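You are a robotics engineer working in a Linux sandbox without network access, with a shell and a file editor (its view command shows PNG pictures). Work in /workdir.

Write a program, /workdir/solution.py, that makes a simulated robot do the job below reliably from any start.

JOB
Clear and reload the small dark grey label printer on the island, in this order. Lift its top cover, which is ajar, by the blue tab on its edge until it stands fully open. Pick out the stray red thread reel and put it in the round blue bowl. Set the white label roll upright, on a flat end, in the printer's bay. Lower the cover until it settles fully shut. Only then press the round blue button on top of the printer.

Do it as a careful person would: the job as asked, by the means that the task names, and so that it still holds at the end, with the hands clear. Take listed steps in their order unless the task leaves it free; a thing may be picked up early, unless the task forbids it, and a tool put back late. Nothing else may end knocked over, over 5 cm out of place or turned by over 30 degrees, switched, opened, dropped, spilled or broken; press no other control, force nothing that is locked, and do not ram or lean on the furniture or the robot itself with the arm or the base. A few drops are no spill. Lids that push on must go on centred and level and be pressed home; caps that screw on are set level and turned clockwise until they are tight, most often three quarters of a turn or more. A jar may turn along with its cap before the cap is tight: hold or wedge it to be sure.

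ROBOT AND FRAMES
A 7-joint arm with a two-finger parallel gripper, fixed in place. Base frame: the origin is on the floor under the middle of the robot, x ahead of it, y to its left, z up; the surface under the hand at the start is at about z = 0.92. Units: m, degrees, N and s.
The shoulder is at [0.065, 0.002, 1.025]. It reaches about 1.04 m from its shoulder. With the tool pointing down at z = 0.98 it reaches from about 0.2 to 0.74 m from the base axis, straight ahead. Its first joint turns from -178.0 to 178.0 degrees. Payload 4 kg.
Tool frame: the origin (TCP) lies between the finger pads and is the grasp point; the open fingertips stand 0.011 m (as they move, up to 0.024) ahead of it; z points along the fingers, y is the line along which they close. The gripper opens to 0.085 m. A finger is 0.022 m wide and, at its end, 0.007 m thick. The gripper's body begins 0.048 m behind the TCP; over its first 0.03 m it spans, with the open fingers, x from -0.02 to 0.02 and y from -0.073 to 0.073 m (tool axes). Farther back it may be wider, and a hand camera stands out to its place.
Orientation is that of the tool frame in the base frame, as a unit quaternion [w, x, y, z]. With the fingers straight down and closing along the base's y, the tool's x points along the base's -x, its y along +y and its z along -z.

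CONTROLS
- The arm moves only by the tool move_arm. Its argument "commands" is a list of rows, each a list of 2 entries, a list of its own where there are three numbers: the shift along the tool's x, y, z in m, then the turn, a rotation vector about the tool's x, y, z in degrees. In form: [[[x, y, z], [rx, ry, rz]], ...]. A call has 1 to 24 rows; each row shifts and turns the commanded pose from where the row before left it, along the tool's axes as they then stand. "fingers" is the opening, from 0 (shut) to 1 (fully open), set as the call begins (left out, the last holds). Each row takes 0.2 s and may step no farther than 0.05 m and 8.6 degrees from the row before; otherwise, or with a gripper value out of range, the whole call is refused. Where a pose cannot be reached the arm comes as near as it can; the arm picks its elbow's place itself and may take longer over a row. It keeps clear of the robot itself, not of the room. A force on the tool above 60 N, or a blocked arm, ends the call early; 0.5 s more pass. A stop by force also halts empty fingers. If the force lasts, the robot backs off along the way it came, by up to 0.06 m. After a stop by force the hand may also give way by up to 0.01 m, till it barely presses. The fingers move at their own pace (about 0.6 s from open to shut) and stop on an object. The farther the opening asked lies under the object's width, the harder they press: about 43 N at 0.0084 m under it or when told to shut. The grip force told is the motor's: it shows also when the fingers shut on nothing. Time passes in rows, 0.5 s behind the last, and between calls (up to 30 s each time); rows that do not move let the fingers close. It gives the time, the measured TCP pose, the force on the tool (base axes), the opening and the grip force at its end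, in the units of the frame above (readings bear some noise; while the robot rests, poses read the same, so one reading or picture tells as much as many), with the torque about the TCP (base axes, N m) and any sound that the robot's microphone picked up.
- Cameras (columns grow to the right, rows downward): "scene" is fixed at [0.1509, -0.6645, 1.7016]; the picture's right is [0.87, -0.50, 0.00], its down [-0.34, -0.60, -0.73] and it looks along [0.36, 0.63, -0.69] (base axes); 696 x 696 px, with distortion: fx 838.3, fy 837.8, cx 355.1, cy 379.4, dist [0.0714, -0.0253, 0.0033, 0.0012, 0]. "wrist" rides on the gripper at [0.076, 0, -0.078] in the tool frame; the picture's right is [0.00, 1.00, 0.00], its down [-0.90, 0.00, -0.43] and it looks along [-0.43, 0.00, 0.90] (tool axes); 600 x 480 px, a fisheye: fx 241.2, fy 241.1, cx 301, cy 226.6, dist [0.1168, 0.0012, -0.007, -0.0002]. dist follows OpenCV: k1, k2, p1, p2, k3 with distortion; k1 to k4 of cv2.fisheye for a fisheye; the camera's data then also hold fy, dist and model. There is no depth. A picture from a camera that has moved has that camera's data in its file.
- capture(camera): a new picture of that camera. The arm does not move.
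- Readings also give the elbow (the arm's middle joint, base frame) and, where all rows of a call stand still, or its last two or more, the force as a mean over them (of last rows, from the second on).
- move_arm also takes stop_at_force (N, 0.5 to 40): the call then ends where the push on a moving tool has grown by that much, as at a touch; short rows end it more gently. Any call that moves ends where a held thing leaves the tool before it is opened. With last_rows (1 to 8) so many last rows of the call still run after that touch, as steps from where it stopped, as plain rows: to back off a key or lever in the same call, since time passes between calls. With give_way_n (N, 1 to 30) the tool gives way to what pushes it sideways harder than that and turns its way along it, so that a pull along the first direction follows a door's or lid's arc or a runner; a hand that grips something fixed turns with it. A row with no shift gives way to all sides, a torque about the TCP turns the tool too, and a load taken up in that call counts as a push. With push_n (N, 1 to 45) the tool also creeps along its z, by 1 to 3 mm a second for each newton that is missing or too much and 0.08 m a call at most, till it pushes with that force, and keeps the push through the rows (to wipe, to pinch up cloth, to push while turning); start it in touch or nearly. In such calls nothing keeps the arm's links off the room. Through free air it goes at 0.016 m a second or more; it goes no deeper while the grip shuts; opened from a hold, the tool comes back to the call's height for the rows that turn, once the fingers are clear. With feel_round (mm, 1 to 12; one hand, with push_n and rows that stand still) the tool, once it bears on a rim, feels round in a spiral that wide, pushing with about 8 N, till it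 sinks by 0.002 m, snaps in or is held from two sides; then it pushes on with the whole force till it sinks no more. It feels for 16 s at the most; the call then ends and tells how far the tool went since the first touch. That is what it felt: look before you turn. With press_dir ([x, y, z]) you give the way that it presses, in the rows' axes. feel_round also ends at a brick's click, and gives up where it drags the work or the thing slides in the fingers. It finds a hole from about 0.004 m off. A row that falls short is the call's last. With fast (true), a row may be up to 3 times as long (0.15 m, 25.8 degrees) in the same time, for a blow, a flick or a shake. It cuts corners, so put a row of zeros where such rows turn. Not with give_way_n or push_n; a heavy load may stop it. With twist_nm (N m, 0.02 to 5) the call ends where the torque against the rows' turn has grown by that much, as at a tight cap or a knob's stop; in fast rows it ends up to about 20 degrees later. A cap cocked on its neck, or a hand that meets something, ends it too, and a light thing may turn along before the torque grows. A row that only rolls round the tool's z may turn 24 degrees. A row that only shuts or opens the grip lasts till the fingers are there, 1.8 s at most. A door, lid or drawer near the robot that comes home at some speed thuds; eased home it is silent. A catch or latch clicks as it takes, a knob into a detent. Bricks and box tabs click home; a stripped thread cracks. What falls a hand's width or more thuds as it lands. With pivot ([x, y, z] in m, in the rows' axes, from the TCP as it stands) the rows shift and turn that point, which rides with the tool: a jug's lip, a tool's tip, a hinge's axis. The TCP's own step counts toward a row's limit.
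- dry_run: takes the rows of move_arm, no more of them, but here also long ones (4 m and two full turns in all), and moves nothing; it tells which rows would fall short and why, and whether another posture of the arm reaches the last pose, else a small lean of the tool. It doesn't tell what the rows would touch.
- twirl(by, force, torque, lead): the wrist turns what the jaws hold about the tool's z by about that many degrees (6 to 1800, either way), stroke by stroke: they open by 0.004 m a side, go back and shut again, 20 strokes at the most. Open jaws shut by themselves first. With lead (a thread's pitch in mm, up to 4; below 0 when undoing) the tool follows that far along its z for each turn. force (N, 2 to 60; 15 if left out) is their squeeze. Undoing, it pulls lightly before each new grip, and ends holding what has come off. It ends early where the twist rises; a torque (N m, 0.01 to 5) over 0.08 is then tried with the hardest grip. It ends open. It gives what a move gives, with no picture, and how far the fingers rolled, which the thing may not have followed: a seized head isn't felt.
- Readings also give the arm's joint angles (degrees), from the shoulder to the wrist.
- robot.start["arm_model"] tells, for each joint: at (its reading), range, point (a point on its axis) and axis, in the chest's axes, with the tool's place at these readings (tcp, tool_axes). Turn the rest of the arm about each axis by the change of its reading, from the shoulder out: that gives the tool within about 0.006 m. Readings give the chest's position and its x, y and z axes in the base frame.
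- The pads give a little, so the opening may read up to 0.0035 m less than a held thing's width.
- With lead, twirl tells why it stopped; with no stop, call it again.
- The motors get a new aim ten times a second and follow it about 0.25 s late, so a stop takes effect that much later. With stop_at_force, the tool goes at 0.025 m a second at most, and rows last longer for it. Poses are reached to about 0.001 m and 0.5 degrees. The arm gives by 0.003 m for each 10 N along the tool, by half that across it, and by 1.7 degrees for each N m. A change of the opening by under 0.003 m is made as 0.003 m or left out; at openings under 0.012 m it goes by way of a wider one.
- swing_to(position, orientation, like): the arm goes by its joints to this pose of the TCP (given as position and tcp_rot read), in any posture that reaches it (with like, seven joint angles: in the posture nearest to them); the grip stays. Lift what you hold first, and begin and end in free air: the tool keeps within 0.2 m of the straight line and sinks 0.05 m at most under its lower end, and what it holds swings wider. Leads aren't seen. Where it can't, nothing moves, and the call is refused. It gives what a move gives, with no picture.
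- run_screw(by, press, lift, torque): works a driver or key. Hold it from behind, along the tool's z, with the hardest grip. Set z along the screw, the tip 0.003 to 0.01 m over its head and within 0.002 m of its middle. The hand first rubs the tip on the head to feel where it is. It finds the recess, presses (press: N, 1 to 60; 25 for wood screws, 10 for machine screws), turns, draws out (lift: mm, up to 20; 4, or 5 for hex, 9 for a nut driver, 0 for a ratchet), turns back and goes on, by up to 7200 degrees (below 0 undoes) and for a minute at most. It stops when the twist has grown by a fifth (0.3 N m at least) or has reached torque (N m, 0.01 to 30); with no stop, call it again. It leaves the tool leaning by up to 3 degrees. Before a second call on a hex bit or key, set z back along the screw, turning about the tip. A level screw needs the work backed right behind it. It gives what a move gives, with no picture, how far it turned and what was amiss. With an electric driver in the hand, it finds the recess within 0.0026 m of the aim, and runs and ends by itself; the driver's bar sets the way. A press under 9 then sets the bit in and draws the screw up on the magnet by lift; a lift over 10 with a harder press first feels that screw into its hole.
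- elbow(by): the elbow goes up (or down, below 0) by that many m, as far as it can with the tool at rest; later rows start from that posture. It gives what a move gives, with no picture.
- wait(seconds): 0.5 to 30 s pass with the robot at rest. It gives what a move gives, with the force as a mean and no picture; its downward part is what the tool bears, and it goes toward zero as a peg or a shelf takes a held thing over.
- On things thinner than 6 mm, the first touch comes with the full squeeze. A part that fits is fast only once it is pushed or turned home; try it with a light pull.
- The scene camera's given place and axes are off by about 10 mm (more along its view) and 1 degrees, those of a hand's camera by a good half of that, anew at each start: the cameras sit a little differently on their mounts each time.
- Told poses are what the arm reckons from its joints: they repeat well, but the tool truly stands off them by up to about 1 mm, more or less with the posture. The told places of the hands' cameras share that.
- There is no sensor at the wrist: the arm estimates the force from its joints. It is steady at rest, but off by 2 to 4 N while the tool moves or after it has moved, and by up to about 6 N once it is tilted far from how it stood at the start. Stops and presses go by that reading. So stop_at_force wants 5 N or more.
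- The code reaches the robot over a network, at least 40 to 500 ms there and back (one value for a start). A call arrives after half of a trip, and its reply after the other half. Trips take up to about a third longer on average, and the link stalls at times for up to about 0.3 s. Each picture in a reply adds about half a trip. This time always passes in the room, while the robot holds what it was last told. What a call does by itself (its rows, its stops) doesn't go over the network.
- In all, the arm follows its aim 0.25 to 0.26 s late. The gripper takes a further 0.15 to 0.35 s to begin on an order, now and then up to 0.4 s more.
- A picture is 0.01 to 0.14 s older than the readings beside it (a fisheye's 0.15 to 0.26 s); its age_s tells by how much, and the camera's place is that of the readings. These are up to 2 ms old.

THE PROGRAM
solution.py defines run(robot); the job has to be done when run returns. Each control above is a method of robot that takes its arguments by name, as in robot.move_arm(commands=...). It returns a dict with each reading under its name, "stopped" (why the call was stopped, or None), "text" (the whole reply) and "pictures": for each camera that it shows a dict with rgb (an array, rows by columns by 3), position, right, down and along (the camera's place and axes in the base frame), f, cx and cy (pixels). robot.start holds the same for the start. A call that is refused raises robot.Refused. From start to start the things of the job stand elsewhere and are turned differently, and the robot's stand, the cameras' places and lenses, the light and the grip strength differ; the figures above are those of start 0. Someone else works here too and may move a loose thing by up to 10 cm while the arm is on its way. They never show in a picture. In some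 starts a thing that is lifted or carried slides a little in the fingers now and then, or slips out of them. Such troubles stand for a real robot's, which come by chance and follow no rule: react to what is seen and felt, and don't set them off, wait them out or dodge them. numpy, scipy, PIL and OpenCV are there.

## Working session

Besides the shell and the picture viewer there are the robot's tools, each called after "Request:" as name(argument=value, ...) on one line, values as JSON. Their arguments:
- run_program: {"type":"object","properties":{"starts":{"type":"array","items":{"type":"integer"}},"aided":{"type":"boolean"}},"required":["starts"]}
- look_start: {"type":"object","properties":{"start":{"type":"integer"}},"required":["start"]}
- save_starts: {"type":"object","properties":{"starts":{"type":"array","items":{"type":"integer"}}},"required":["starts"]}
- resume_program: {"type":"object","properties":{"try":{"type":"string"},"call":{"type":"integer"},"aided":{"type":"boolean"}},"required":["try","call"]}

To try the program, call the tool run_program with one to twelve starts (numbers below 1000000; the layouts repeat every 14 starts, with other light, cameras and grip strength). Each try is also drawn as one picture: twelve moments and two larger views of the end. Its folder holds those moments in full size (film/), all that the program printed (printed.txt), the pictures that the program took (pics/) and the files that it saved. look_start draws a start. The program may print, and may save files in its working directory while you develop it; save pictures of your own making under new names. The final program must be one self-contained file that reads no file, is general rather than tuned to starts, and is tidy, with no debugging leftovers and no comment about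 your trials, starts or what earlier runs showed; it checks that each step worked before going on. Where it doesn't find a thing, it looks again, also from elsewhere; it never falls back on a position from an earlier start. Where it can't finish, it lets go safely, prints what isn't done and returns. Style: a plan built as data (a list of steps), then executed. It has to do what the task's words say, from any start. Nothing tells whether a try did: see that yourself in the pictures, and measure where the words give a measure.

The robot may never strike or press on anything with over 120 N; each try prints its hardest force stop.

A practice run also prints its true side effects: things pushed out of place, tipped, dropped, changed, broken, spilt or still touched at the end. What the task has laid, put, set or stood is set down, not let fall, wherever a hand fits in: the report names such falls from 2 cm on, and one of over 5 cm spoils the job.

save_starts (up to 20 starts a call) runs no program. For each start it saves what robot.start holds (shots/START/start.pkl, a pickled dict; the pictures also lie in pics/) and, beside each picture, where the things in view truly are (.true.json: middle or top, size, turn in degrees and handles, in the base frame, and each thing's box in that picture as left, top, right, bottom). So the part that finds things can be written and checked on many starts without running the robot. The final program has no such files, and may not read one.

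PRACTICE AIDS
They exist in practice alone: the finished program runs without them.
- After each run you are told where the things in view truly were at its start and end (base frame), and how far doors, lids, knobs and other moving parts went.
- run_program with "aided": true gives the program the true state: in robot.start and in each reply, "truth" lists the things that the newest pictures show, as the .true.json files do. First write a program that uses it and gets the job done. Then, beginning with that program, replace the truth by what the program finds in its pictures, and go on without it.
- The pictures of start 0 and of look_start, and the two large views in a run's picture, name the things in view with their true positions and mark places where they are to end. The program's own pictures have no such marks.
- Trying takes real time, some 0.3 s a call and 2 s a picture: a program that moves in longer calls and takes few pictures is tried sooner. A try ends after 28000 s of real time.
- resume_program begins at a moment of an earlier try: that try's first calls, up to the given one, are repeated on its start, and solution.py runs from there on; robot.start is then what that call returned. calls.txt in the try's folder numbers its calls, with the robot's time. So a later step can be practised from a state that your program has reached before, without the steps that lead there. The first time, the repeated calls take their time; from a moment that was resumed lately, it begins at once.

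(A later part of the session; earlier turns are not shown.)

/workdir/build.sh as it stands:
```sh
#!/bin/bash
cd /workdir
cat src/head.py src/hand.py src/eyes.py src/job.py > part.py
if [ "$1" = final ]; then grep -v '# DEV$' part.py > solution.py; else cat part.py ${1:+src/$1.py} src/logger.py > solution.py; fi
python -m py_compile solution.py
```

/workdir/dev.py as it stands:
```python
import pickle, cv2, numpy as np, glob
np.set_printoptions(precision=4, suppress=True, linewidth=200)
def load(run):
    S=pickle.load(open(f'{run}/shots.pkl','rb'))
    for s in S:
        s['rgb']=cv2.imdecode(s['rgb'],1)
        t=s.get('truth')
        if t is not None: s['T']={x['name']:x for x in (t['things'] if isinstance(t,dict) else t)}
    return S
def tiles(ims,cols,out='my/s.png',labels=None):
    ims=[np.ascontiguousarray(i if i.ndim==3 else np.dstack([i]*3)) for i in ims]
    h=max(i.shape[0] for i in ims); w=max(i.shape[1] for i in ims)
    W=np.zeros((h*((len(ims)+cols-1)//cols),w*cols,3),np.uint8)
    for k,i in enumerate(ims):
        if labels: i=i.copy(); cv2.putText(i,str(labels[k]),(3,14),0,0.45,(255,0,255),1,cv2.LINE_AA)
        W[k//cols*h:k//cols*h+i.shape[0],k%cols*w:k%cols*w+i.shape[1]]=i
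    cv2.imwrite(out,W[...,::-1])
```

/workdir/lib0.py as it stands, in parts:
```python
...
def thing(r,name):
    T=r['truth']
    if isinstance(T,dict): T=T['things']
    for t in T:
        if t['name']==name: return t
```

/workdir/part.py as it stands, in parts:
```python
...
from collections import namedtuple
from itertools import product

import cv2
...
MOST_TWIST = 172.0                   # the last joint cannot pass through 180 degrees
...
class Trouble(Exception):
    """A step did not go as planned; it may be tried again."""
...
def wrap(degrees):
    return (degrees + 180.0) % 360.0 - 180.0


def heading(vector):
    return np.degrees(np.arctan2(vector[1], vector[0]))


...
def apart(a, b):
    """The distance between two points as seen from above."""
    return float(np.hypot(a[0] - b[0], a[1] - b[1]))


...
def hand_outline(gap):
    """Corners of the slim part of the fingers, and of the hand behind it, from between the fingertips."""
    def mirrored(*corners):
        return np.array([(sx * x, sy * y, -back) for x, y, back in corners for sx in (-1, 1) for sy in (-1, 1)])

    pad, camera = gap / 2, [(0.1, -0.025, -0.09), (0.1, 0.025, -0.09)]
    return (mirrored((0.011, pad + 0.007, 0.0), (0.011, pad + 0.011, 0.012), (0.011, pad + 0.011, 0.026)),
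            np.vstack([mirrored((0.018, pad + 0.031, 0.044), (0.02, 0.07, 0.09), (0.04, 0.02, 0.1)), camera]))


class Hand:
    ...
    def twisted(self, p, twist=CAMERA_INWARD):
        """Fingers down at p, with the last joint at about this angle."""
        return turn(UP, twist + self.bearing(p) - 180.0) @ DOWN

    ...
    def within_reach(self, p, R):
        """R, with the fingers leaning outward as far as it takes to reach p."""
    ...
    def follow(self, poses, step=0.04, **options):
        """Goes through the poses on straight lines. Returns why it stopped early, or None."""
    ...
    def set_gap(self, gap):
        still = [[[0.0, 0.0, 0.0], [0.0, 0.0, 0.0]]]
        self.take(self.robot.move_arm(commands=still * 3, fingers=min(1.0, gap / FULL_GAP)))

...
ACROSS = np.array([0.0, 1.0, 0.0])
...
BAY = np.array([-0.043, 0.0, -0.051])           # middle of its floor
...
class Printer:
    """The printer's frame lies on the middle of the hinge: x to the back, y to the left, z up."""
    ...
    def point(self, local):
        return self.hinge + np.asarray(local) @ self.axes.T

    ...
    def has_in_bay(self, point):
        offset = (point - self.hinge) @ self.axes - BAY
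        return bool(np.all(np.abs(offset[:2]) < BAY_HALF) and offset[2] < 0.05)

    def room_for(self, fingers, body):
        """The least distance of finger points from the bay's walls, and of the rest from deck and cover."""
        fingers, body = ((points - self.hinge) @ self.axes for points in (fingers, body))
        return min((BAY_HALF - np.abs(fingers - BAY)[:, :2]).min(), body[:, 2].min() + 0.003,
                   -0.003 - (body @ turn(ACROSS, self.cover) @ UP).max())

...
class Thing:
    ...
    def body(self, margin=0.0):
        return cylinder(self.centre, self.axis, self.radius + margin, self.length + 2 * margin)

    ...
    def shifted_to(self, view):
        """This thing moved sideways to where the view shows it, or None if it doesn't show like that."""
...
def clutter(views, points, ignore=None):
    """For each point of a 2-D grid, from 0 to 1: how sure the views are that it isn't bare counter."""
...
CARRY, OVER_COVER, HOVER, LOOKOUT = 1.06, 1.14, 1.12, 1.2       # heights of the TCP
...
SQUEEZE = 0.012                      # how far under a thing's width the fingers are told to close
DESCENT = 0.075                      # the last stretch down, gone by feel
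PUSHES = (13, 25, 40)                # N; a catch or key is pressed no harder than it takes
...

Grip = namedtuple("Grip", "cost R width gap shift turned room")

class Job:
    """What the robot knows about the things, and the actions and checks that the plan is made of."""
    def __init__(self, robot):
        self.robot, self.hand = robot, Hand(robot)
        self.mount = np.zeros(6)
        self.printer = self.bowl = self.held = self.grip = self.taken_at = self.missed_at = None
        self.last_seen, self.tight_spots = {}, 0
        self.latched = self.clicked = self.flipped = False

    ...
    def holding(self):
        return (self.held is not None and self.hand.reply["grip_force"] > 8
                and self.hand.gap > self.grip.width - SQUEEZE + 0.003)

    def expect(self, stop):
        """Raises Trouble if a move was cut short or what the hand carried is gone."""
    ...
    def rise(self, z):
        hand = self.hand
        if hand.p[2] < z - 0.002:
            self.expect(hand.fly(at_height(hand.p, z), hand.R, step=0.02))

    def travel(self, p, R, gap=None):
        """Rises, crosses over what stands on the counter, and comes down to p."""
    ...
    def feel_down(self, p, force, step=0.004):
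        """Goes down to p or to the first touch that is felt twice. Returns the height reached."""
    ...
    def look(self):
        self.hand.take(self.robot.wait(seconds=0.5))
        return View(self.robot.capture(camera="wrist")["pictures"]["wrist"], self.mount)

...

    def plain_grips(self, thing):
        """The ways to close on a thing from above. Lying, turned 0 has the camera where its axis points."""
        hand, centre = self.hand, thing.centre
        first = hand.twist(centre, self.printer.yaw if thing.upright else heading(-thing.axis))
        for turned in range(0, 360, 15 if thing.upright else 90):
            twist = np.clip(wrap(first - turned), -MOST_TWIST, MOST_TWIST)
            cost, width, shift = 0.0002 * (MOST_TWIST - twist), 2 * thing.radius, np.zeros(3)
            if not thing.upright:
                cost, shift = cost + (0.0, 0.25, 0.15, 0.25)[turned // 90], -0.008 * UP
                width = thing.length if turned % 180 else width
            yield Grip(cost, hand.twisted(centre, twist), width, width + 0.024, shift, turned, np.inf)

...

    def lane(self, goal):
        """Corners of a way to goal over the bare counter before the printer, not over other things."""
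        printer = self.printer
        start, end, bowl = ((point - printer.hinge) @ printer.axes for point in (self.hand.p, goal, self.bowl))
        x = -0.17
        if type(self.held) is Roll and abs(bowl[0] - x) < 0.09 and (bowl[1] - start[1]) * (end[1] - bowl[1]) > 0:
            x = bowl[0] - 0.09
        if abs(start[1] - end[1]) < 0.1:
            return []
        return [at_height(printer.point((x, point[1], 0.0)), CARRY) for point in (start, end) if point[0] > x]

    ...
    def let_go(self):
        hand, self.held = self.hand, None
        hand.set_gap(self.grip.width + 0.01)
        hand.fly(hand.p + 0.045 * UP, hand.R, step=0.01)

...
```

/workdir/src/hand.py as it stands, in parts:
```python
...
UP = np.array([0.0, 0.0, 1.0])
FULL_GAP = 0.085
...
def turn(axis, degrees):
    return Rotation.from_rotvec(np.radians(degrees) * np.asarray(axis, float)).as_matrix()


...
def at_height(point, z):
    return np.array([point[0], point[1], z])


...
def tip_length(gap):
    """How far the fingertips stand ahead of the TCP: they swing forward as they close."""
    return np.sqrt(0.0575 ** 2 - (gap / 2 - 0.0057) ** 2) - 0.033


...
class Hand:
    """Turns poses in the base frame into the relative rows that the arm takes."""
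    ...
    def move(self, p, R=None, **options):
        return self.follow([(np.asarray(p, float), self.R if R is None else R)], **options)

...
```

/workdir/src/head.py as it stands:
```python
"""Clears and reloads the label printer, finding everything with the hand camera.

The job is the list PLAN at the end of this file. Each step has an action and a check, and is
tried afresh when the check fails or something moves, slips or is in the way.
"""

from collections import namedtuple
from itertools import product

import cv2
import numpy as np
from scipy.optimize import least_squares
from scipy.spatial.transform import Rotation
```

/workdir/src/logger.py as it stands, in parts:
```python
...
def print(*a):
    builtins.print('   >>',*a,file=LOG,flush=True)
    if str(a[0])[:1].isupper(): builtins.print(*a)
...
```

```bash
cd /workdir && grep -v costs runs/012_start63/log.txt | sed -E 's/ q \[[^]]*\]//' | sed -n '30,110p' | cut -c1-200 | grep -v -E 'find_bowl|measure>travel|capture.*measure'
```

```text
   >> measure reel [0.5571 0.0901 0.9551] [0. 0. 1.] 2 0.00045131535462036263
   >> grip 0.001 0 [ 0.2079 -0.0005 -0.9781] 0.048 [0. 0. 0.] 0.00998019338262126
#42 reel_to_bowl>pick>travel>fly 14 f=0.56 t 78.4 [0.5526, 0.0904, 1.0606] F [-0.8, -0.1, -0.2] gap 0.0484 0.0 
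#43 reel_to_bowl>pick>travel>fly 2 t 79.7 [0.5519, 0.0898, 1.024] F [1.5, -0.5, -0.5] gap 0.0484 0.1 
#45 capture[11] reel_to_bowl>pick
   >> pick [0.549  0.0616 0.9516]
   >> Trying to put the reel in the bowl: the reel doesn't show where it was.
#46 withdraw>move 3 t 83.6 [0.5456, 0.0898, 1.0544] F [1.5, -0.4, -2.3] gap 0.0484 0.1 
#47 withdraw>fly 5 t 85.6 [0.545, 0.0904, 1.139] F [-0.1, -1.1, -1.7] gap 0.0484 0.0 
   >> bowl [ 0.3993 -0.3328  0.976 ]
   >> measure reel [0.5476 0.0627 0.9562] [0. 0. 1.] 2 0.00045987577454415315
   >> grip 0.648 90 [ 0.  0. -1.] 0.034 [0. 0. 0.] -0.0008193674023483435
#57 reel_to_bowl>pick>draw_from_wall>travel>fly 14 f=0.00 t 109.5 [0.5493, 0.0655, 1.0603] F [-1.4, 0.4, 0.3] gap 0.0 20.7 
#58 reel_to_bowl>pick>draw_from_wall>travel>fly 2 t 110.9 [0.5479, 0.0651, 1.0264] F [-0.3, 0.5, -0.6] gap 0.0 20.3 
#59 reel_to_bowl>pick>draw_from_wall>feel_down>move 12 s=6.00 t 114.5 [0.5488, 0.065, 0.9959] F [-0.4, 0.1, 2.6] gap 0.0 20.8 stopped in row 12: the force on the tool changed by as much 
#60 reel_to_bowl>pick>draw_from_wall>move 11 t 117.6 [0.5555, 0.085, 0.998] F [-2.7, 0.9, 6.7] gap 0.0 20.9 
   >> Trying to put the reel in the bowl: the reel had to be drawn away from the bay's wall first.
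#61 withdraw>move 3 t 119.2 [0.5555, 0.0838, 1.0246] F [0.5, -0.1, -2.6] gap 0.0 21.2 
#62 withdraw>fly 6 t 121.5 [0.5567, 0.0839, 1.1396] F [0.7, 0.0, -1.6] gap 0.0 20.9 
   >> bowl [ 0.3993 -0.333   0.976 ]
   >> measure reel [0.5476 0.06   0.9541] [0. 0. 1.] 2 0.0007141446434109892
   >> grip 0.653 90 [ 0.  0. -1.] 0.034 [0. 0. 0.] -0.0008729165261636765
#72 reel_to_bowl>pick>draw_from_wall>travel>fly 14 f=0.00 t 143.3 [0.5485, 0.063, 1.0593] F [-0.1, 0.8, 1.5] gap 0.0 24.1 
#73 reel_to_bowl>pick>draw_from_wall>travel>fly 2 t 144.7 [0.549, 0.0627, 1.0257] F [-0.9, 1.1, 1.2] gap 0.0 24.2 
#74 reel_to_bowl>pick>draw_from_wall>feel_down>move 12 s=6.00 t 148.6 [0.5493, 0.0627, 0.9958] F [-0.9, 0.4, 4.3] gap 0.0 23.9 stopped in row 12: the force on the tool changed by as much 
#75 reel_to_bowl>pick>draw_from_wall>move 12 t 152.0 [0.5567, 0.0856, 0.9986] F [-2.4, -0.6, 4.7] gap 0.0 24.1 
   >> Trying to put the reel in the bowl: the reel had to be drawn away from the bay's wall first.
#76 withdraw>move 3 t 153.6 [0.5559, 0.0841, 1.0257] F [-0.4, 0.1, -2.0] gap 0.0 24.4 
#77 withdraw>fly 6 t 155.8 [0.5553, 0.0842, 1.1391] F [-0.1, -0.1, -0.9] gap 0.0 24.7 
   >> bowl [ 0.3994 -0.333   0.976 ]
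   >> measure reel [0.5476 0.0595 0.9546] [0. 0. 1.] 2 0.00047092577533337955
   >> grip 0.653 90 [ 0.  0. -1.] 0.034 [0. 0. 0.] -0.0008747257785726506
#87 reel_to_bowl>pick>travel>fly 2 f=0.40 t 176.1 [0.5474, 0.0592, 1.0597] F [0.2, 0.9, 0.6] gap 0.0336 0.1 
#88 reel_to_bowl>pick>travel>fly 2 t 177.5 [0.5479, 0.0594, 1.0254] F [-0.8, -0.1, 1.9] gap 0.0336 0.1 
#90 capture[21] reel_to_bowl>pick
   >> pick [0.5473 0.0594 0.9516]
#91 reel_to_bowl>pick>feel_down>move 10 s=8.00 t 182.3 [0.5486, 0.0593, 0.9974] F [-0.4, -0.2, 0.9] gap 0.0336 0.1 stopped in row 8: the force on the tool changed by as much a
#92 reel_to_bowl>pick>feel_down>move 5 s=8.00 t 183.8 [0.5489, 0.0594, 0.9974] F [-0.8, -0.1, -0.1] gap 0.0336 0.1 stopped in row 3: the force on the tool changed by as much a
   >> Trying to put the reel in the bowl: the fingers met something on the way down to the reel.
#93 withdraw>move 3 t 185.5 [0.5483, 0.0592, 1.0276] F [0.0, 0.1, -2.3] gap 0.0336 0.1 
#94 withdraw>fly 6 t 187.7 [0.5478, 0.0606, 1.1394] F [0.8, 0.4, -1.5] gap 0.0336 0.1 
   >> bowl [ 0.3993 -0.3331  0.976 ]
   >> measure reel [0.5475 0.0595 0.9546] [0. 0. 1.] 2 0.0005756033074296106
   >> grip 0.657 90 [ 0.  0. -1.] 0.034 [0. 0. 0.] -0.0009117768717845157
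#104 reel_to_bowl>pick>draw_from_wall>travel>fly 14 f=0.00 t 212.1 [0.5487, 0.0627, 1.061] F [0.5, 0.2, 0.4] gap 0.0 24.2 
#105 reel_to_bowl>pick>draw_from_wall>travel>fly 2 t 213.5 [0.5478, 0.0623, 1.025] F [0.5, 0.5, 0.7] gap 0.0 24.0 
#106 reel_to_bowl>pick>draw_from_wall>feel_down>move 12 s=6.00 t 217.1 [0.5484, 0.0626, 0.9957] F [-0.1, -0.2, 1.5] gap 0.0 23.8 stopped in row 12: the force on the tool changed by as much 
#107 reel_to_bowl>pick>draw_from_wall>move 12 t 220.4 [0.5553, 0.0854, 0.998] F [-0.3, 0.2, 4.2] gap 0.0 24.0 
   >> Trying to put the reel in the bowl: the reel had to be drawn away from the bay's wall first.
#108 withdraw>move 3 t 222.0 [0.5551, 0.0849, 1.0263] F [-0.4, 0.2, -1.4] gap 0.0 24.3 
#109 withdraw>fly 6 t 224.3 [0.5551, 0.0841, 1.139] F [0.7, 0.5, -1.8] gap 0.0 24.3 
```

```bash
cd /workdir && cat > t_c.py <<'E'
from dev import *
S=load('runs/012_start63')
ims=[]
for k in (10,11,13,14,21):
    im=S[k]['rgb']; g=(255*(im/255.)**0.6).astype(np.uint8)
    ims.append(cv2.resize(g[110:370,170:430],None,fx=2,fy=2,interpolation=cv2.INTER_CUBIC))
tiles(ims,3,labels=[10,11,13,14,21])
E
python t_c.py; python - <<'E'
import json,glob
f=sorted(glob.glob('/workdir/shots/*/pics/*scene*.true.json')+glob.glob('/workdir/shots/*/*scene*.true.json'))[0]
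d=json.load(open(f))
for t in (d['things'] if isinstance(d,dict) else d):
    if any(k in t['name'] for k in ('reel','bay','label printer','lid','roll')): print(t)
E
grep -h "measure reel" runs/010_start60/log.txt | head -5; grep -h ">> fit" runs/010_start60/log.txt | cut -c1-60
```

```text
{'name': 'printer lid', 'centre': [0.562, 0.09, 1.001], 'handles': [[0.526, 0.09, 1.022]], 'moves': 'turns', 'axis': [0.0, 1.0, 0.0], 'pivot': [0.6, 0.09, 0.983], 'now': 25.0, 'shut_open': [0.0, 110.0], 'box': [310, 295, 397, 344]}
{'name': 'red thread reel', 'centre': [0.557, 0.09, 0.952], 'size': [0.028, 0.028, 0.04], 'yaw': 0.0, 'tilt': 0, 'foot_top_z': [0.932, 0.972], 'box': [339, 334, 359, 361]}
{'name': 'label roll', 'centre': [0.212, -0.228, 0.94], 'size': [0.044, 0.044, 0.04], 'yaw': -171.0, 'tilt': 0, 'foot_top_z': [0.92, 0.96], 'box': [182, 620, 230, 680]}
{'name': 'label printer', 'centre': [0.49, 0.09, 0.95], 'size': [0.11, 0.22, 0.06], 'yaw': -90.0, 'tilt': 0, 'foot_top_z': [0.92, 0.98], 'box': [222, 315, 396, 429]}
{'name': 'label printer cord', 'centre': [0.661, 0.185, 0.928], 'corners': [[0.715, 0.22, 0.932], [0.6, 0.12, 0.928], [0.6, 0.12, 0.928], [0.719, 0.219, 0.946]], 'top_z': 0.96, 'box': [365, 266, 401, 310]}
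   >> measure reel [0.6062 0.0709 0.9566] [0. 0. 1.] 2 0.000432634729740446
   >> measure reel [0.6064 0.0706 0.9542] [0. 0. 1.] 2 0.0005279818418370187
   >> measure reel [0.6062 0.0707 0.9539] [0. 0. 1.] 2 0.0004402186450368009
   >> measure reel [0.6064 0.0706 0.9541] [0. 0. 1.] 2 0.0005292400849637438
   >> measure reel [0.6061 0.0708 0.9543] [0. 0. 1.] 2 0.0005143093725559075
   >> fit [0.6495 0.04   0.982 ] 0.07827406124794982 25.0975
```

View /workdir/my/s.png

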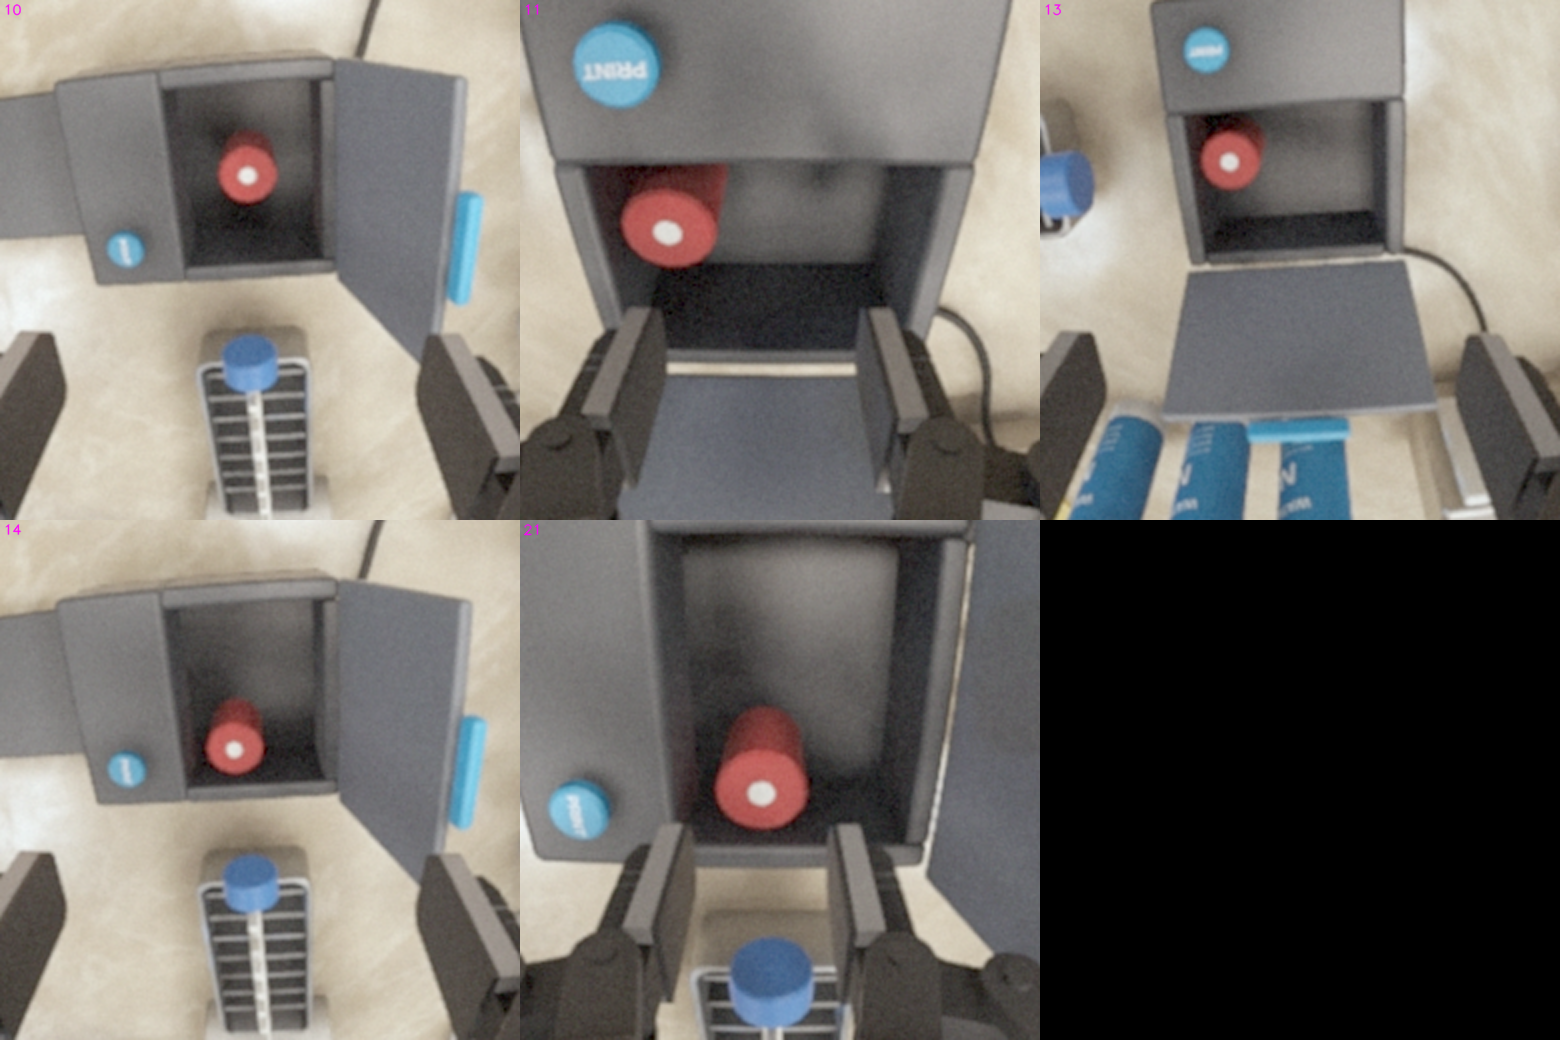

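```bash
cd /workdir && grep -h "pick>feel_down" runs/012_start63/log.txt | sed -E 's/ q \[[^]]*\]//' | cut -c1-150; sed -n '88,93p' runs/012_start63/calls.txt | cut -c1-200
cat src/head.py src/hand.py > solution.py; cat >> solution.py <<'E'

np.set_printoptions(precision=4, suppress=True)
def run(robot):
    r=robot.wait(seconds=0.5)
    robot.start.update({k:v for k,v in r.items() if k!='pictures'})
    robot.start.setdefault('arm_model',{'point':[None,np.array([0.065,0.002,0])]})
    h=Hand(robot); R=h.R; p0=h.p.copy()
    for dx,dy,gap in [(0,0,.034),(.002,0,.034),(-.002,0,.034),(0,.004,.034),(0,.008,.034),(.004,0,.042),(.004,.004,.042)]:
        h.move(p0+[dx,dy,0],R,fingers=gap/FULL_GAP); h.move(p0+[dx,dy,0],R)
        stop=h.move(at_height(h.p,0.98),R,step=0.004,stop_at_force=8)
        print(dx,dy,gap,h.reply['position'],h.reply['force'],h.reply['moment'],h.gap,bool(stop))
        if dx==0 and dy==0: robot.capture(camera='wrist'); robot.capture(camera='scene')
        h.move(at_height(h.p,p0[2]),R,step=0.01)
E
```

```text
#91 reel_to_bowl>pick>feel_down>move 10 s=8.00 t 182.3 [0.5486, 0.0593, 0.9974] F [-0.4, -0.2, 0.9] gap 0.0336 0.1 stopped in row 8: the force on the 
#92 reel_to_bowl>pick>feel_down>move 5 s=8.00 t 183.8 [0.5489, 0.0594, 0.9974] F [-0.8, -0.1, -0.1] gap 0.0336 0.1 stopped in row 3: the force on the 
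#138 reel_to_bowl>pick>feel_down>move 10 s=8.00 t 288.4 [0.5492, 0.0601, 0.997] F [-0.7, -0.1, 0.4] gap 0.0403 0.5 stopped in row 8: the force on the 
#139 reel_to_bowl>pick>feel_down>move 5 s=8.00 t 290.0 [0.5496, 0.0602, 0.997] F [-0.4, -0.1, -0.4] gap 0.0403 0.1 stopped in row 3: the force on the 
#185 reel_to_bowl>pick>feel_down>move 11 s=8.00 t 390.0 [0.5499, 0.0585, 0.9965] F [0.4, 0.3, 1.2] gap 0.04 0.4 stopped in row 9: the force on the too
#186 reel_to_bowl>pick>feel_down>move 5 s=8.00 t 391.5 [0.5502, 0.0587, 0.9965] F [0.3, 0.1, -0.1] gap 0.0397 0.2 stopped in row 3: the force on the t
88 177.5 s move_arm
89 178.9 s wait
90 179.4 s capture
91 182.3 s move_arm
92 183.8 s move_arm
93 185.5 s move_arm
```

Request:
resume_program(try="012_start63", call=90)

```text
start 63: the program ran to its end; ended at 233 s after 31 calls; force stops 0; side effects: none; picture: runs/013_start63/film.png
truly, at the start (base frame, m): printer lid middle [0.562, 0.09, 1.001], turned to 25.0 degrees (shut 0.0, open 110.0); red thread reel middle [0.557, 0.09, 0.952], turned 0.0 degrees; dessert coupe middle [0.399, -0.334, 0.948], turned -1.0 degrees; label roll middle [0.236, -0.125, 0.94], turned 152.0 degrees; printer roll bay top [0.557, 0.09, 0.932], turned -90.0 degrees; print button middle [0.494, 0.06, 0.984], slid to -0.0 (shut 0.0, open 0.003); label printer middle [0.49, 0.09, 0.95], turned -90.0 degrees; ejector knob middle [0.55, -0.056, 0.978], turned to 0.0 degrees (shut 0.0, open 360.0); battery charger middle [0.55, 0.32, 0.94], turned -90.0 degrees; spare battery middle [0.465, 0.45, 0.941], turned 0.0 degrees; label printer cord middle [0.661, 0.185, 0.928]; label printer plug middle [0.728, 0.22, 0.99], turned -90.0 degrees; top island storage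 drawer middle [0.391, 0.138, 0.735], slid to 0.0 (shut 0.0, open 0.455)
truly, at the end (base frame, m): printer lid middle [0.614, 0.09, 1.022], turned to 108.4 degrees (shut 0.0, open 110.0); red thread reel middle [0.547, 0.06, 0.952], turned 7.0 degrees; dessert coupe middle [0.399, -0.334, 0.948], turned -1.0 degrees; label roll middle [0.236, -0.125, 0.94], turned 152.0 degrees; printer roll bay top [0.557, 0.09, 0.932], turned -90.0 degrees; print button middle [0.494, 0.06, 0.984], slid to -0.0 (shut 0.0, open 0.003); label printer middle [0.49, 0.09, 0.95], turned -90.0 degrees; ejector knob middle [0.55, -0.056, 0.978], turned to 0.0 degrees (shut 0.0, open 360.0); label printer cord middle [0.661, 0.185, 0.928]; new water filter middle [0.77, 0.09, 1.005], turned 0.0 degrees; new water filter middle [0.77, 0.02, 1.005], turned 0.0 degrees; label printer plug middle [0.728, 0.22, 0.99], turned -90.0 degrees; new water filter middle [0.77, -0.05, 1.005], turned 0.0 degrees; ice maker module middle [0.55, -0.17, 0.945], turned 90.0 degrees; battery charger middle [0.55, 0.32, 0.94], turned -90.0 degrees; right module screw middle [0.58, -0.222, 0.977], turned to -0.0 degrees (shut 0.0, open 1080.0)
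truly, parts that move: printer lid turns from 0 (shut) to 110 (open) degrees: 25 at the start, 25 to 110 on the way, 108.4 at the end; print button slides from 0 (shut) to 3 (open) mm: -0 at the start, -0 to -0 on the way, -0 at the end; ejector knob turns from 0 (shut) to 360 (open) degrees: 0 at the start, 0 to 0 on the way, 0 at the end; top island storage drawer slides from 0 (shut) to 455 (open) mm: 0 at the start, 0 to 0 on the way, 0 at the end; right module screw turns from 0 (shut) to 1080 (open) degrees: -0 at the start, -0 to -0 on the way, -0 at the end; module cover turns from 0 (shut) to 120 (open) degrees: -0 at the start, -0 to -0 on the way, -0 at the end; left module screw turns from 0 (shut) to 1080 (open) degrees: -0 at the start, -0 to -0 on the way, -0 at the end
0 0 0.034 [0.5484, 0.0593, 0.9973] [-1.2, -0.4, 1.6] [-0.1, -0.19, 0.1] 0.0336 True
0.002 0 0.034 [0.5501, 0.059, 0.9969] [-0.4, 0.9, 1.6] [-0.04, -0.11, -0.08] 0.0336 True
-0.002 0 0.034 [0.5463, 0.0595, 0.9973] [1.3, -0.6, 1.7] [0.06, 0.11, -0.1] 0.0336 True
0 0.004 0.034 [0.5487, 0.0628, 0.9972] [-0.9, 0.7, 1.2] [-0.2, -0.08, 0.0] 0.0336 True
0 0.008 0.034 [0.548, 0.0673, 0.9972] [0.3, 0.3, 0.9] [-0.1, -0.15, -0.08] 0.0336 True
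0.004 0 0.042 [0.5522, 0.0595, 0.9965] [0.0, 0.3, 0.8] [-0.2, -0.02, -0.15] 0.0415 True
0.004 0.004 0.042 [0.5521, 0.0637, 0.9963] [-0.3, 0.9, 1.5] [-0.05, 0.08, -0.08] 0.0415 True
```

```bash
cd /workdir && ls runs/013_start63/pics | tail -6 && python - <<'E'
import cv2,glob,numpy as np
w=cv2.imread(sorted(glob.glob('runs/013_start63/pics/*wrist.png'))[-1]); s=cv2.imread(sorted(glob.glob('runs/013_start63/pics/*scene.png'))[-1])
g=lambda im:(255*(im/255.)**0.55).astype(np.uint8)
a=cv2.resize(g(w)[170:400,185:415],(700,700),interpolation=cv2.INTER_CUBIC)
b=cv2.resize(g(s)[220:420,250:450],(700,700),interpolation=cv2.INTER_CUBIC)
cv2.imwrite('my/s.png',np.hstack([a,b]))
E
```

```text
116_wrist.json
116_wrist.png
122_wrist.json
122_wrist.png
123_scene.json
123_scene.png
```

View /workdir/my/s.png

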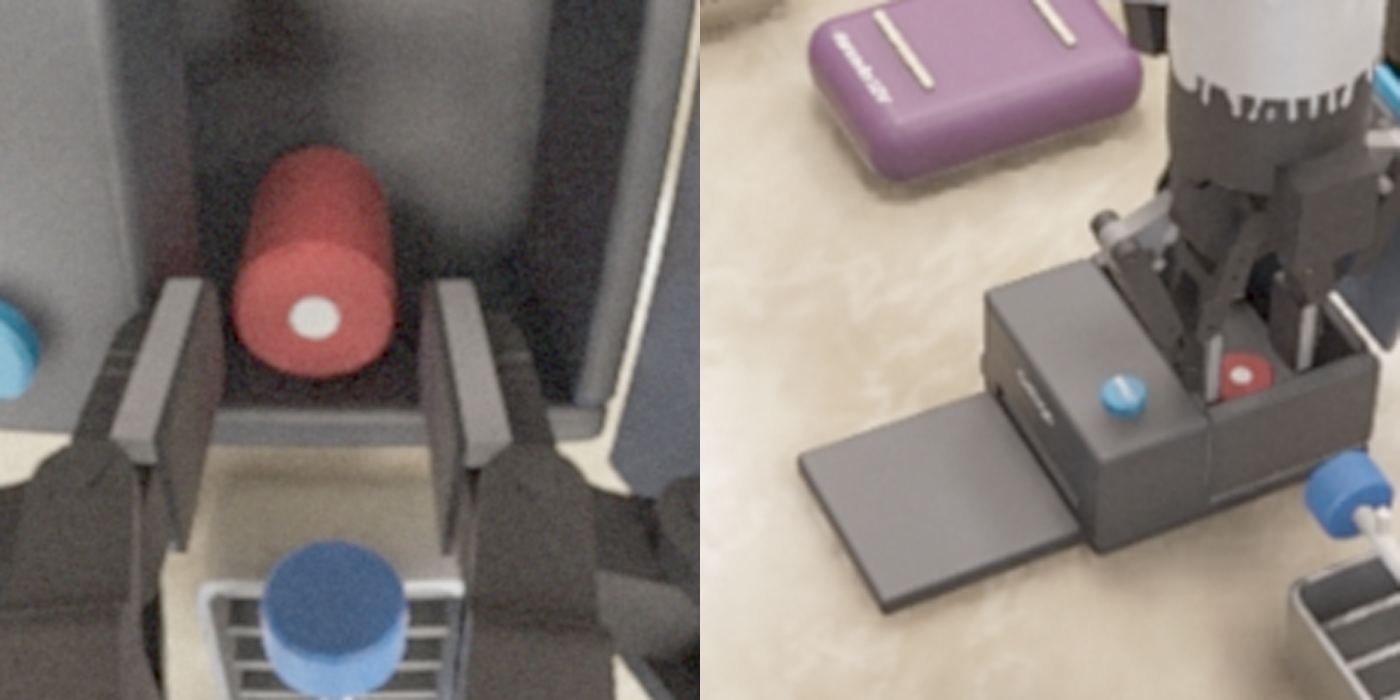

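```bash
cd /workdir && cat src/head.py src/hand.py > solution.py; cat >> solution.py <<'E'

np.set_printoptions(precision=4, suppress=True)
def run(robot):
    r=robot.wait(seconds=0.5)
    robot.start.update({k:v for k,v in r.items() if k!='pictures'})
    robot.start.setdefault('arm_model',{'point':[None,np.array([0.065,0.002,0])]})
    h=Hand(robot); R0=h.R; gap=0.012
    for yaw,ds in ((0,(6,8,13,14,15,16,17)),(45,(11,12,13,14,15,16,17,18)),(65,(12,13,14,15,16))):
        R=turn(UP,yaw)@R0
        u=R[:,1]*-np.sign(R[0,1])
        for d in ds:
            p=np.array([0.520+d/1000,0.106,1.012])-u*gap/2
            h.move(p,R,fingers=gap/FULL_GAP); h.move(p,R)
            stop=h.move(at_height(p,0.962+tip_length(gap)),R,step=0.004,stop_at_force=6)
            q=np.array(h.reply['position'])
            print(yaw,'d',round((q[0]+u[0]*h.gap/2-0.52)*1000,1),'depth',round((0.9795-q[2]+tip_length(h.gap))*1000,1),h.reply['force'],bool(stop))
            h.move(at_height(h.p,1.012),R,step=0.01)
E
```

```text
(no output)
```

Request:
resume_program(try="012_start63", call=90)

```text
start 63: the program ran to its end; ended at 306 s after 81 calls; force stops 0; side effects: none; picture: runs/014_start63/film.png
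truly, at the start (base frame, m): printer lid middle [0.562, 0.09, 1.001], turned to 25.0 degrees (shut 0.0, open 110.0); red thread reel middle [0.557, 0.09, 0.952], turned 0.0 degrees; dessert coupe middle [0.399, -0.334, 0.948], turned -1.0 degrees; label roll middle [0.236, -0.125, 0.94], turned 152.0 degrees; printer roll bay top [0.557, 0.09, 0.932], turned -90.0 degrees; print button middle [0.494, 0.06, 0.984], slid to -0.0 (shut 0.0, open 0.003); label printer middle [0.49, 0.09, 0.95], turned -90.0 degrees; ejector knob middle [0.55, -0.056, 0.978], turned to 0.0 degrees (shut 0.0, open 360.0); battery charger middle [0.55, 0.32, 0.94], turned -90.0 degrees; spare battery middle [0.465, 0.45, 0.941], turned 0.0 degrees; label printer cord middle [0.661, 0.185, 0.928]; label printer plug middle [0.728, 0.22, 0.99], turned -90.0 degrees; top island storage drawer middle [0.391, 0.138, 0.735], slid to 0.0 (shut 0.0, open 0.455)
truly, at the end (base frame, m): printer lid middle [0.613, 0.091, 1.022], turned to 110.0 degrees (shut 0.0, open 110.0); red thread reel middle [0.545, 0.06, 0.952], turned 7.0 degrees; dessert coupe middle [0.399, -0.334, 0.948], turned -1.0 degrees; label roll middle [0.236, -0.125, 0.94], turned 152.0 degrees; printer roll bay top [0.555, 0.091, 0.932], turned -90.0 degrees; print button middle [0.492, 0.061, 0.984], slid to -0.0 (shut 0.0, open 0.003); label printer middle [0.488, 0.091, 0.95], turned -90.0 degrees; label printer cord middle [0.66, 0.185, 0.928]; ejector knob middle [0.55, -0.056, 0.978], turned to 0.0 degrees (shut 0.0, open 360.0); label printer plug middle [0.728, 0.22, 0.99], turned -90.0 degrees; battery charger middle [0.55, 0.32, 0.94], turned -90.0 degrees; new water filter middle [0.77, 0.09, 1.005], turned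 0.0 degrees; new water filter middle [0.77, 0.02, 1.005], turned 0.0 degrees; battery charger cord middle [0.677, 0.329, 0.93]; battery charger plug middle [0.728, 0.325, 0.99], turned -90.0 degrees; new water filter middle [0.77, -0.05, 1.005], turned 0.0 degrees
truly, parts that move: printer lid turns from 0 (shut) to 110 (open) degrees: 25 at the start, 25 to 110 on the way, 110 at the end; print button slides from 0 (shut) to 3 (open) mm: -0 at the start, -0 to -0 on the way, -0 at the end; ejector knob turns from 0 (shut) to 360 (open) degrees: 0 at the start, 0 to 0 on the way, 0 at the end; top island storage drawer slides from 0 (shut) to 455 (open) mm: 0 at the start, 0 to 0 on the way, 0 at the end; right module screw turns from 0 (shut) to 1080 (open) degrees: -0 at the start, -0 to -0 on the way, -0 at the end
0 d 6.6 depth -0.2 [-0.9, -0.6, 2.6] True
0 d 8.6 depth 1.0 [-0.7, 0.4, 2.1] True
0 d 13.2 depth 5.7 [0.0, 0.7, 2.5] True
0 d 14.5 depth 17.7 [0.2, 0.8, 2.0] False
0 d 15.5 depth 18.2 [-0.8, -1.2, 0.8] False
0 d 16.2 depth 17.1 [0.6, -0.4, 1.1] False
0 d 16.8 depth 17.7 [0.1, 0.2, 1.2] False
45 d 11.3 depth -0.2 [0.6, 0.8, 0.7] True
45 d 12.0 depth -0.1 [-0.3, -0.1, 1.5] True
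45 d 12.5 depth -0.2 [-0.2, 1.0, 4.0] True
45 d 13.6 depth 0.7 [-0.2, 0.3, 1.0] True
45 d 15.3 depth 17.0 [-0.6, 0.0, 1.4] False
45 d 16.0 depth 17.1 [-0.3, -1.0, 1.1] False
45 d 17.3 depth 17.0 [-0.8, 0.3, -0.1] False
45 d 17.9 depth 18.5 [0.9, 0.2, 1.2] False
65 d 12.0 depth -0.0 [0.4, 0.4, 1.3] True
65 d 13.1 depth 17.6 [0.2, 0.0, 1.3] False
65 d 14.2 depth 18.7 [-0.6, 0.5, 1.1] False
65 d 14.6 depth 18.0 [0.0, 1.4, -0.2] False
65 d 16.0 depth 17.2 [1.0, 0.2, 0.8] False
```

```bash
cd /workdir && cp src/job.py src/job_v2.bak && python - <<'E'
import re
p='src/hand.py'; s=open(p).read()
s=s.replace("mirrored((0.011, pad + 0.007, 0.0), (0.011, pad + 0.011, 0.012), (0.011, pad + 0.011, 0.026))",
            "mirrored((0.011, pad + 0.007, 0.0), (0.007, pad + 0.014, 0.006), (0.007, pad + 0.014, 0.026))")
open(p,'w').write(s)
p='src/job.py'; s=open(p).read()
a=s.index("    def plain_grips"); b=s.index("    def lane(")
s=s[:a]+'''    def plain_grips(self, thing, step=15):
        """The ways to close on a thing from above. Lying, turned 0 has the camera where its axis points."""
        hand, centre = self.hand, thing.centre
        first = hand.twist(centre, self.printer.yaw if thing.upright else heading(-thing.axis))
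        for turned in range(0, 360, step if thing.upright else 90):
            twist = np.clip(wrap(first - turned), -MOST_TWIST, MOST_TWIST)
            cost, width, shift = 0.0002 * (MOST_TWIST - twist), 2 * thing.radius, np.zeros(3)
            if not thing.upright:
                cost, shift = cost + (0.0, 0.25, 0.15, 0.25)[turned // 90], -0.008 * UP
                width = thing.length if turned % 180 else width
            yield Grip(cost, hand.twisted(centre, twist), width, width + 0.024, shift, turned)

    def room(self, thing, grip):
        """How far the hand stays from the walls of the bay and from the cover."""
        if not self.printer.has_in_bay(thing.centre):
            return np.inf
        return self.printer.room_for(*(thing.centre + grip.shift + points @ grip.R.T
                                       for points in hand_outline(grip.gap)))

    def grips_in_bay(self, thing, grip):
        """Narrower variants of a grip, charged for coming near the walls or the cover."""
        if type(thing) is Reel and thing.upright and grip.turned == 0:
            grip = grip._replace(R=grip.R @ turn(ACROSS, -12))    # leaning, it gets to a far bowl upright
        for play in (0.02, 0.012):
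            narrow = grip._replace(gap=grip.width + play, shift=grip.shift + 0.002 * UP * (not thing.upright))
            tightness = max(0.0, 2 * LEAST_ROOM - self.room(thing, narrow))
            yield narrow._replace(cost=grip.cost + 100 * tightness - 8 * play)

    def choose_grip(self, thing, views):
        """The grip for which the fingers have the most room."""
        span = thing.radius + np.arange(0.008, 0.04, 0.003)
        patch = np.stack(np.meshgrid(np.arange(-0.015, 0.016, 0.003), np.r_[span, -span], [0.01, -0.01, -0.03]), -1)
        grips = []
        for grip in self.plain_grips(thing):
            if self.printer.has_in_bay(thing.centre):
                grips += self.grips_in_bay(thing, grip)
            else:
                under_fingers = thing.centre + patch.reshape(len(patch), -1, 3) @ grip.R.T
                grips.append(grip._replace(cost=grip.cost + clutter(views, under_fingers, thing.body(0.004)).mean()))
        best = min(grips, key=lambda grip: grip.cost)
        print("grip", round(best.cost, 3), best.turned, best.R[:, 2], best.gap, best.shift, self.room(thing, best))  # DEV
        return best

    def edge_grip(self, thing):
        """For a thing by a wall of the bay: the grip by the edges of the pads that has the most room."""
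        inward, grips = self.printer.point(BAY) - thing.centre, []
        for grip in self.plain_grips(thing, step=3):
            shift = 0.008 * np.sign(grip.R[:, 0] @ inward) * grip.R[:, 0] + (0.006 if thing.upright else 0.002) * UP
            grips.append(grip._replace(gap=grip.width + 0.006, shift=grip.shift + shift))
        best = max(grips, key=lambda grip: self.room(thing, grip) - 0.01 * grip.cost)
        print("edge grip", best.turned, best.gap, best.shift, self.room(thing, best))  # DEV
        return best

    def take(self, thing, grip):
        """Checks from close by that the thing is still there, and closes the fingers on it.

        For a grip beside the thing's middle they go down farther beside it and then slide in."""
        hand = self.hand
        R = hand.within_reach(thing.centre + 0.02 * UP, grip.R)
        p = thing.centre + grip.shift - tip_length(grip.width) * R[:, 2]
        beside = p + 1.5 * at_height(grip.shift, 0.0)
        self.travel(beside + 0.05 * UP, R, gap=grip.gap)
        seen = thing.shifted_to(self.look())
        print("pick", None if seen is None else seen.centre)  # DEV
        measured_twice = self.missed_at is not None and apart(self.missed_at, thing.centre) < 0.004
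        if not measured_twice and (seen is None or apart(seen.centre, thing.centre) > 0.006):
            self.missed_at = thing.centre
            raise Trouble(f"the {thing.name} doesn't show where it was")
        if self.feel_down(beside, 8, step=0.005) > p[2] + 0.008:
            raise Trouble(f"the fingers met something on the way down to the {thing.name}")
        if apart(beside, p) > 0.001:
            hand.move(p, step=0.002, stop_at_force=8)
        hand.set_gap(grip.width - SQUEEZE)
        self.held, self.grip, self.taken_at = thing, grip, (hand.p, hand.R)
        if not self.holding():
            raise Trouble(f"the fingers didn't get hold of the {thing.name}")

    def draw_from_wall(self, thing):
        """Moves a thing to the middle of the bay. That can nudge the printer, so it is measured anew."""
        hand, inward = self.hand, at_height(self.printer.point(BAY) - thing.centre, 0.0)
        self.take(thing, self.edge_grip(thing))
        goal, attitude = hand.p + inward, hand.R
        self.expect(hand.follow([(hand.p + 0.004 * UP, attitude), (goal + 0.004 * UP, attitude)], step=0.004))
        self.feel_down(goal - 0.005 * UP, 6, step=0.002)
        self.let_go()
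        self.last_seen[type(thing)], self.printer = thing.centre + inward, None

    def pick(self, thing, grip):
        if self.room(thing, grip) < LEAST_ROOM:
            self.draw_from_wall(thing)
            raise Trouble(f"the {thing.name} had to be drawn away from the bay's wall first")
        self.take(thing, grip)
        self.rise(CARRY)

'''+s[b:]
s=s.replace('"cost R width gap shift turned room"','"cost R width gap shift turned"')
s=s.replace("self.last_seen, self.tight_spots = {}, 0","self.last_seen = {}")
s=s.replace("DESCENT = 0.075 ","LEAST_ROOM = 0.003                   # between the fingers and the walls of the bay\nDESCENT = 0.075 ")
open(p,'w').write(s)
p='src/head.py'; s=open(p).read(); s=s.replace("from itertools import product\n",""); 
if not s.endswith("\n\n"): s+="\n\n"
open(p,'w').write(s)
E
./build.sh; cat > t_bay.py <<'E'
import part, numpy as np, time
from part import *
part.print=lambda *a:None
class H(Hand):
    def __init__(s): s.shoulder=np.array([0.065,0.002,1.025])
j=Job.__new__(Job); j.hand=H(); j.printer=Printer([0.6,0.09,0.983],0,109)
def show(kind,axis,ds):
    for dx,dy in ds:
        t=kind(np.zeros(3),np.array(axis,float)); t.centre=j.printer.point(BAY+[dx/1000,dy/1000,t.half_height])
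        g=j.choose_grip(t,[]); r=j.room(t,g); o=f'{kind.name} {axis} {dx},{dy}: turned {g.turned} gap {g.gap:.3f} room {r*1000:.1f}'
        if r<LEAST_ROOM:
            e=j.edge_grip(t); b=e._replace(shift=e.shift+1.5*at_height(e.shift,0))
            o+=f' | edge {e.turned} room {j.room(t,e)*1000:.1f} beside {j.room(t,b)*1000:.1f}'
        print(o)
show(Reel,(0,0,1),[(0,0),(3,4),(0,8),(8,12),(0,30),(4,-30),(-11,-28),(11,28),(-17,25),(17,-25),(-21,-21),(23,19),(-23,19),(23,0),(-23,0),(-23,-31),(23,31)])
show(Roll,(0,0,1),[(0,0),(0,5),(10,10),(15,23),(0,23),(-15,0)])
show(Reel,(1,0,0),[(0,0),(0,15),(0,31),(17,0),(17,31)])
show(Roll,(1,0,0),[(0,0),(0,15),(0,23),(17,0)])
show(Roll,(0,1,0),[(0,0),(0,15),(15,0)])
E
python t_bay.py
```

```text
reel (0, 0, 1) 0,0: turned 0 gap 0.048 room 7.0
reel (0, 0, 1) 3,4: turned 0 gap 0.040 room 7.0
reel (0, 0, 1) 0,8: turned 0 gap 0.040 room 3.0 | edge 333 room 9.2 beside -1.5
reel (0, 0, 1) 8,12: turned 0 gap 0.040 room -1.0 | edge 333 room 5.8 beside 6.5
reel (0, 0, 1) 0,30: turned 90 gap 0.040 room -9.3 | edge 306 room -2.4 beside -3.9
reel (0, 0, 1) 4,-30: turned 90 gap 0.040 room -13.1 | edge 51 room -3.7 beside -0.1
reel (0, 0, 1) -11,-28: turned 60 gap 0.040 room -6.9 | edge 306 room -0.4 beside -6.6
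reel (0, 0, 1) 11,28: turned 45 gap 0.040 room -14.6 | edge 318 room -5.4 beside 2.7
reel (0, 0, 1) -17,25: turned 45 gap 0.040 room -9.0 | edge 45 room -1.2 beside 1.3
reel (0, 0, 1) 17,-25: turned 30 gap 0.040 room -13.0 | edge 33 room -5.5 beside 1.1
reel (0, 0, 1) -21,-21: turned 30 gap 0.040 room -8.9 | edge 324 room -1.4 beside 6.6
reel (0, 0, 1) 23,19: turned 0 gap 0.040 room -8.0 | edge 342 room -2.8 beside 1.2
reel (0, 0, 1) -23,19: turned 0 gap 0.040 room -8.0 | edge 30 room -0.6 beside 5.7
reel (0, 0, 1) 23,0: turned 0 gap 0.048 room 3.2
reel (0, 0, 1) -23,0: turned 0 gap 0.048 room 1.7 | edge 0 room 11.0 beside 14.0
reel (0, 0, 1) -23,-31: turned 45 gap 0.040 room -15.0 | edge 315 room -7.2 beside 1.3
reel (0, 0, 1) 23,31: turned 30 gap 0.040 room -18.9 | edge 327 room -11.5 beside -4.9
roll (0, 0, 1) 0,0: turned 0 gap 0.056 room 3.0 | edge 24 room 6.5 beside 6.5
roll (0, 0, 1) 0,5: turned 30 gap 0.056 room -0.7 | edge 333 room 5.5 beside -5.1
roll (0, 0, 1) 10,10: turned 0 gap 0.056 room -7.0 | edge 333 room 0.7 beside 4.9
roll (0, 0, 1) 15,23: turned 30 gap 0.056 room -17.9 | edge 324 room -9.1 beside -1.9
roll (0, 0, 1) 0,23: turned 45 gap 0.056 room -12.6 | edge 309 room -3.3 beside -10.3
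roll (0, 0, 1) -15,0: turned 0 gap 0.056 room 3.0 | edge 0 room 6.0 beside 6.0
reel (1, 0, 0) 0,0: turned 180 gap 0.048 room 4.0
reel (1, 0, 0) 0,15: turned 180 gap 0.040 room -4.0 | edge 180 room -1.0 beside -1.0
reel (1, 0, 0) 0,31: turned 270 gap 0.052 room -15.9 | edge 270 room -13.2 beside -13.2
reel (1, 0, 0) 17,0: turned 180 gap 0.048 room 2.3 | edge 180 room 4.0 beside 4.0
reel (1, 0, 0) 17,31: turned 180 gap 0.040 room -20.0 | edge 180 room -17.0 beside -17.0
roll (1, 0, 0) 0,0: turned 180 gap 0.056 room 3.0 | edge 180 room 6.0 beside 6.0
roll (1, 0, 0) 0,15: turned 180 gap 0.056 room -12.0 | edge 180 room -9.0 beside -9.0
roll (1, 0, 0) 0,23: turned 270 gap 0.052 room -13.3 | edge 270 room -10.6 beside -10.6
roll (1, 0, 0) 17,0: turned 180 gap 0.056 room 3.0 | edge 180 room 6.0 beside 6.0
roll (0, 1, 0) 0,0: turned 270 gap 0.052 room 5.0
roll (0, 1, 0) 0,15: turned 270 gap 0.052 room -10.0 | edge 270 room -7.0 beside -7.0
roll (0, 1, 0) 15,0: turned 270 gap 0.052 room 5.0
```

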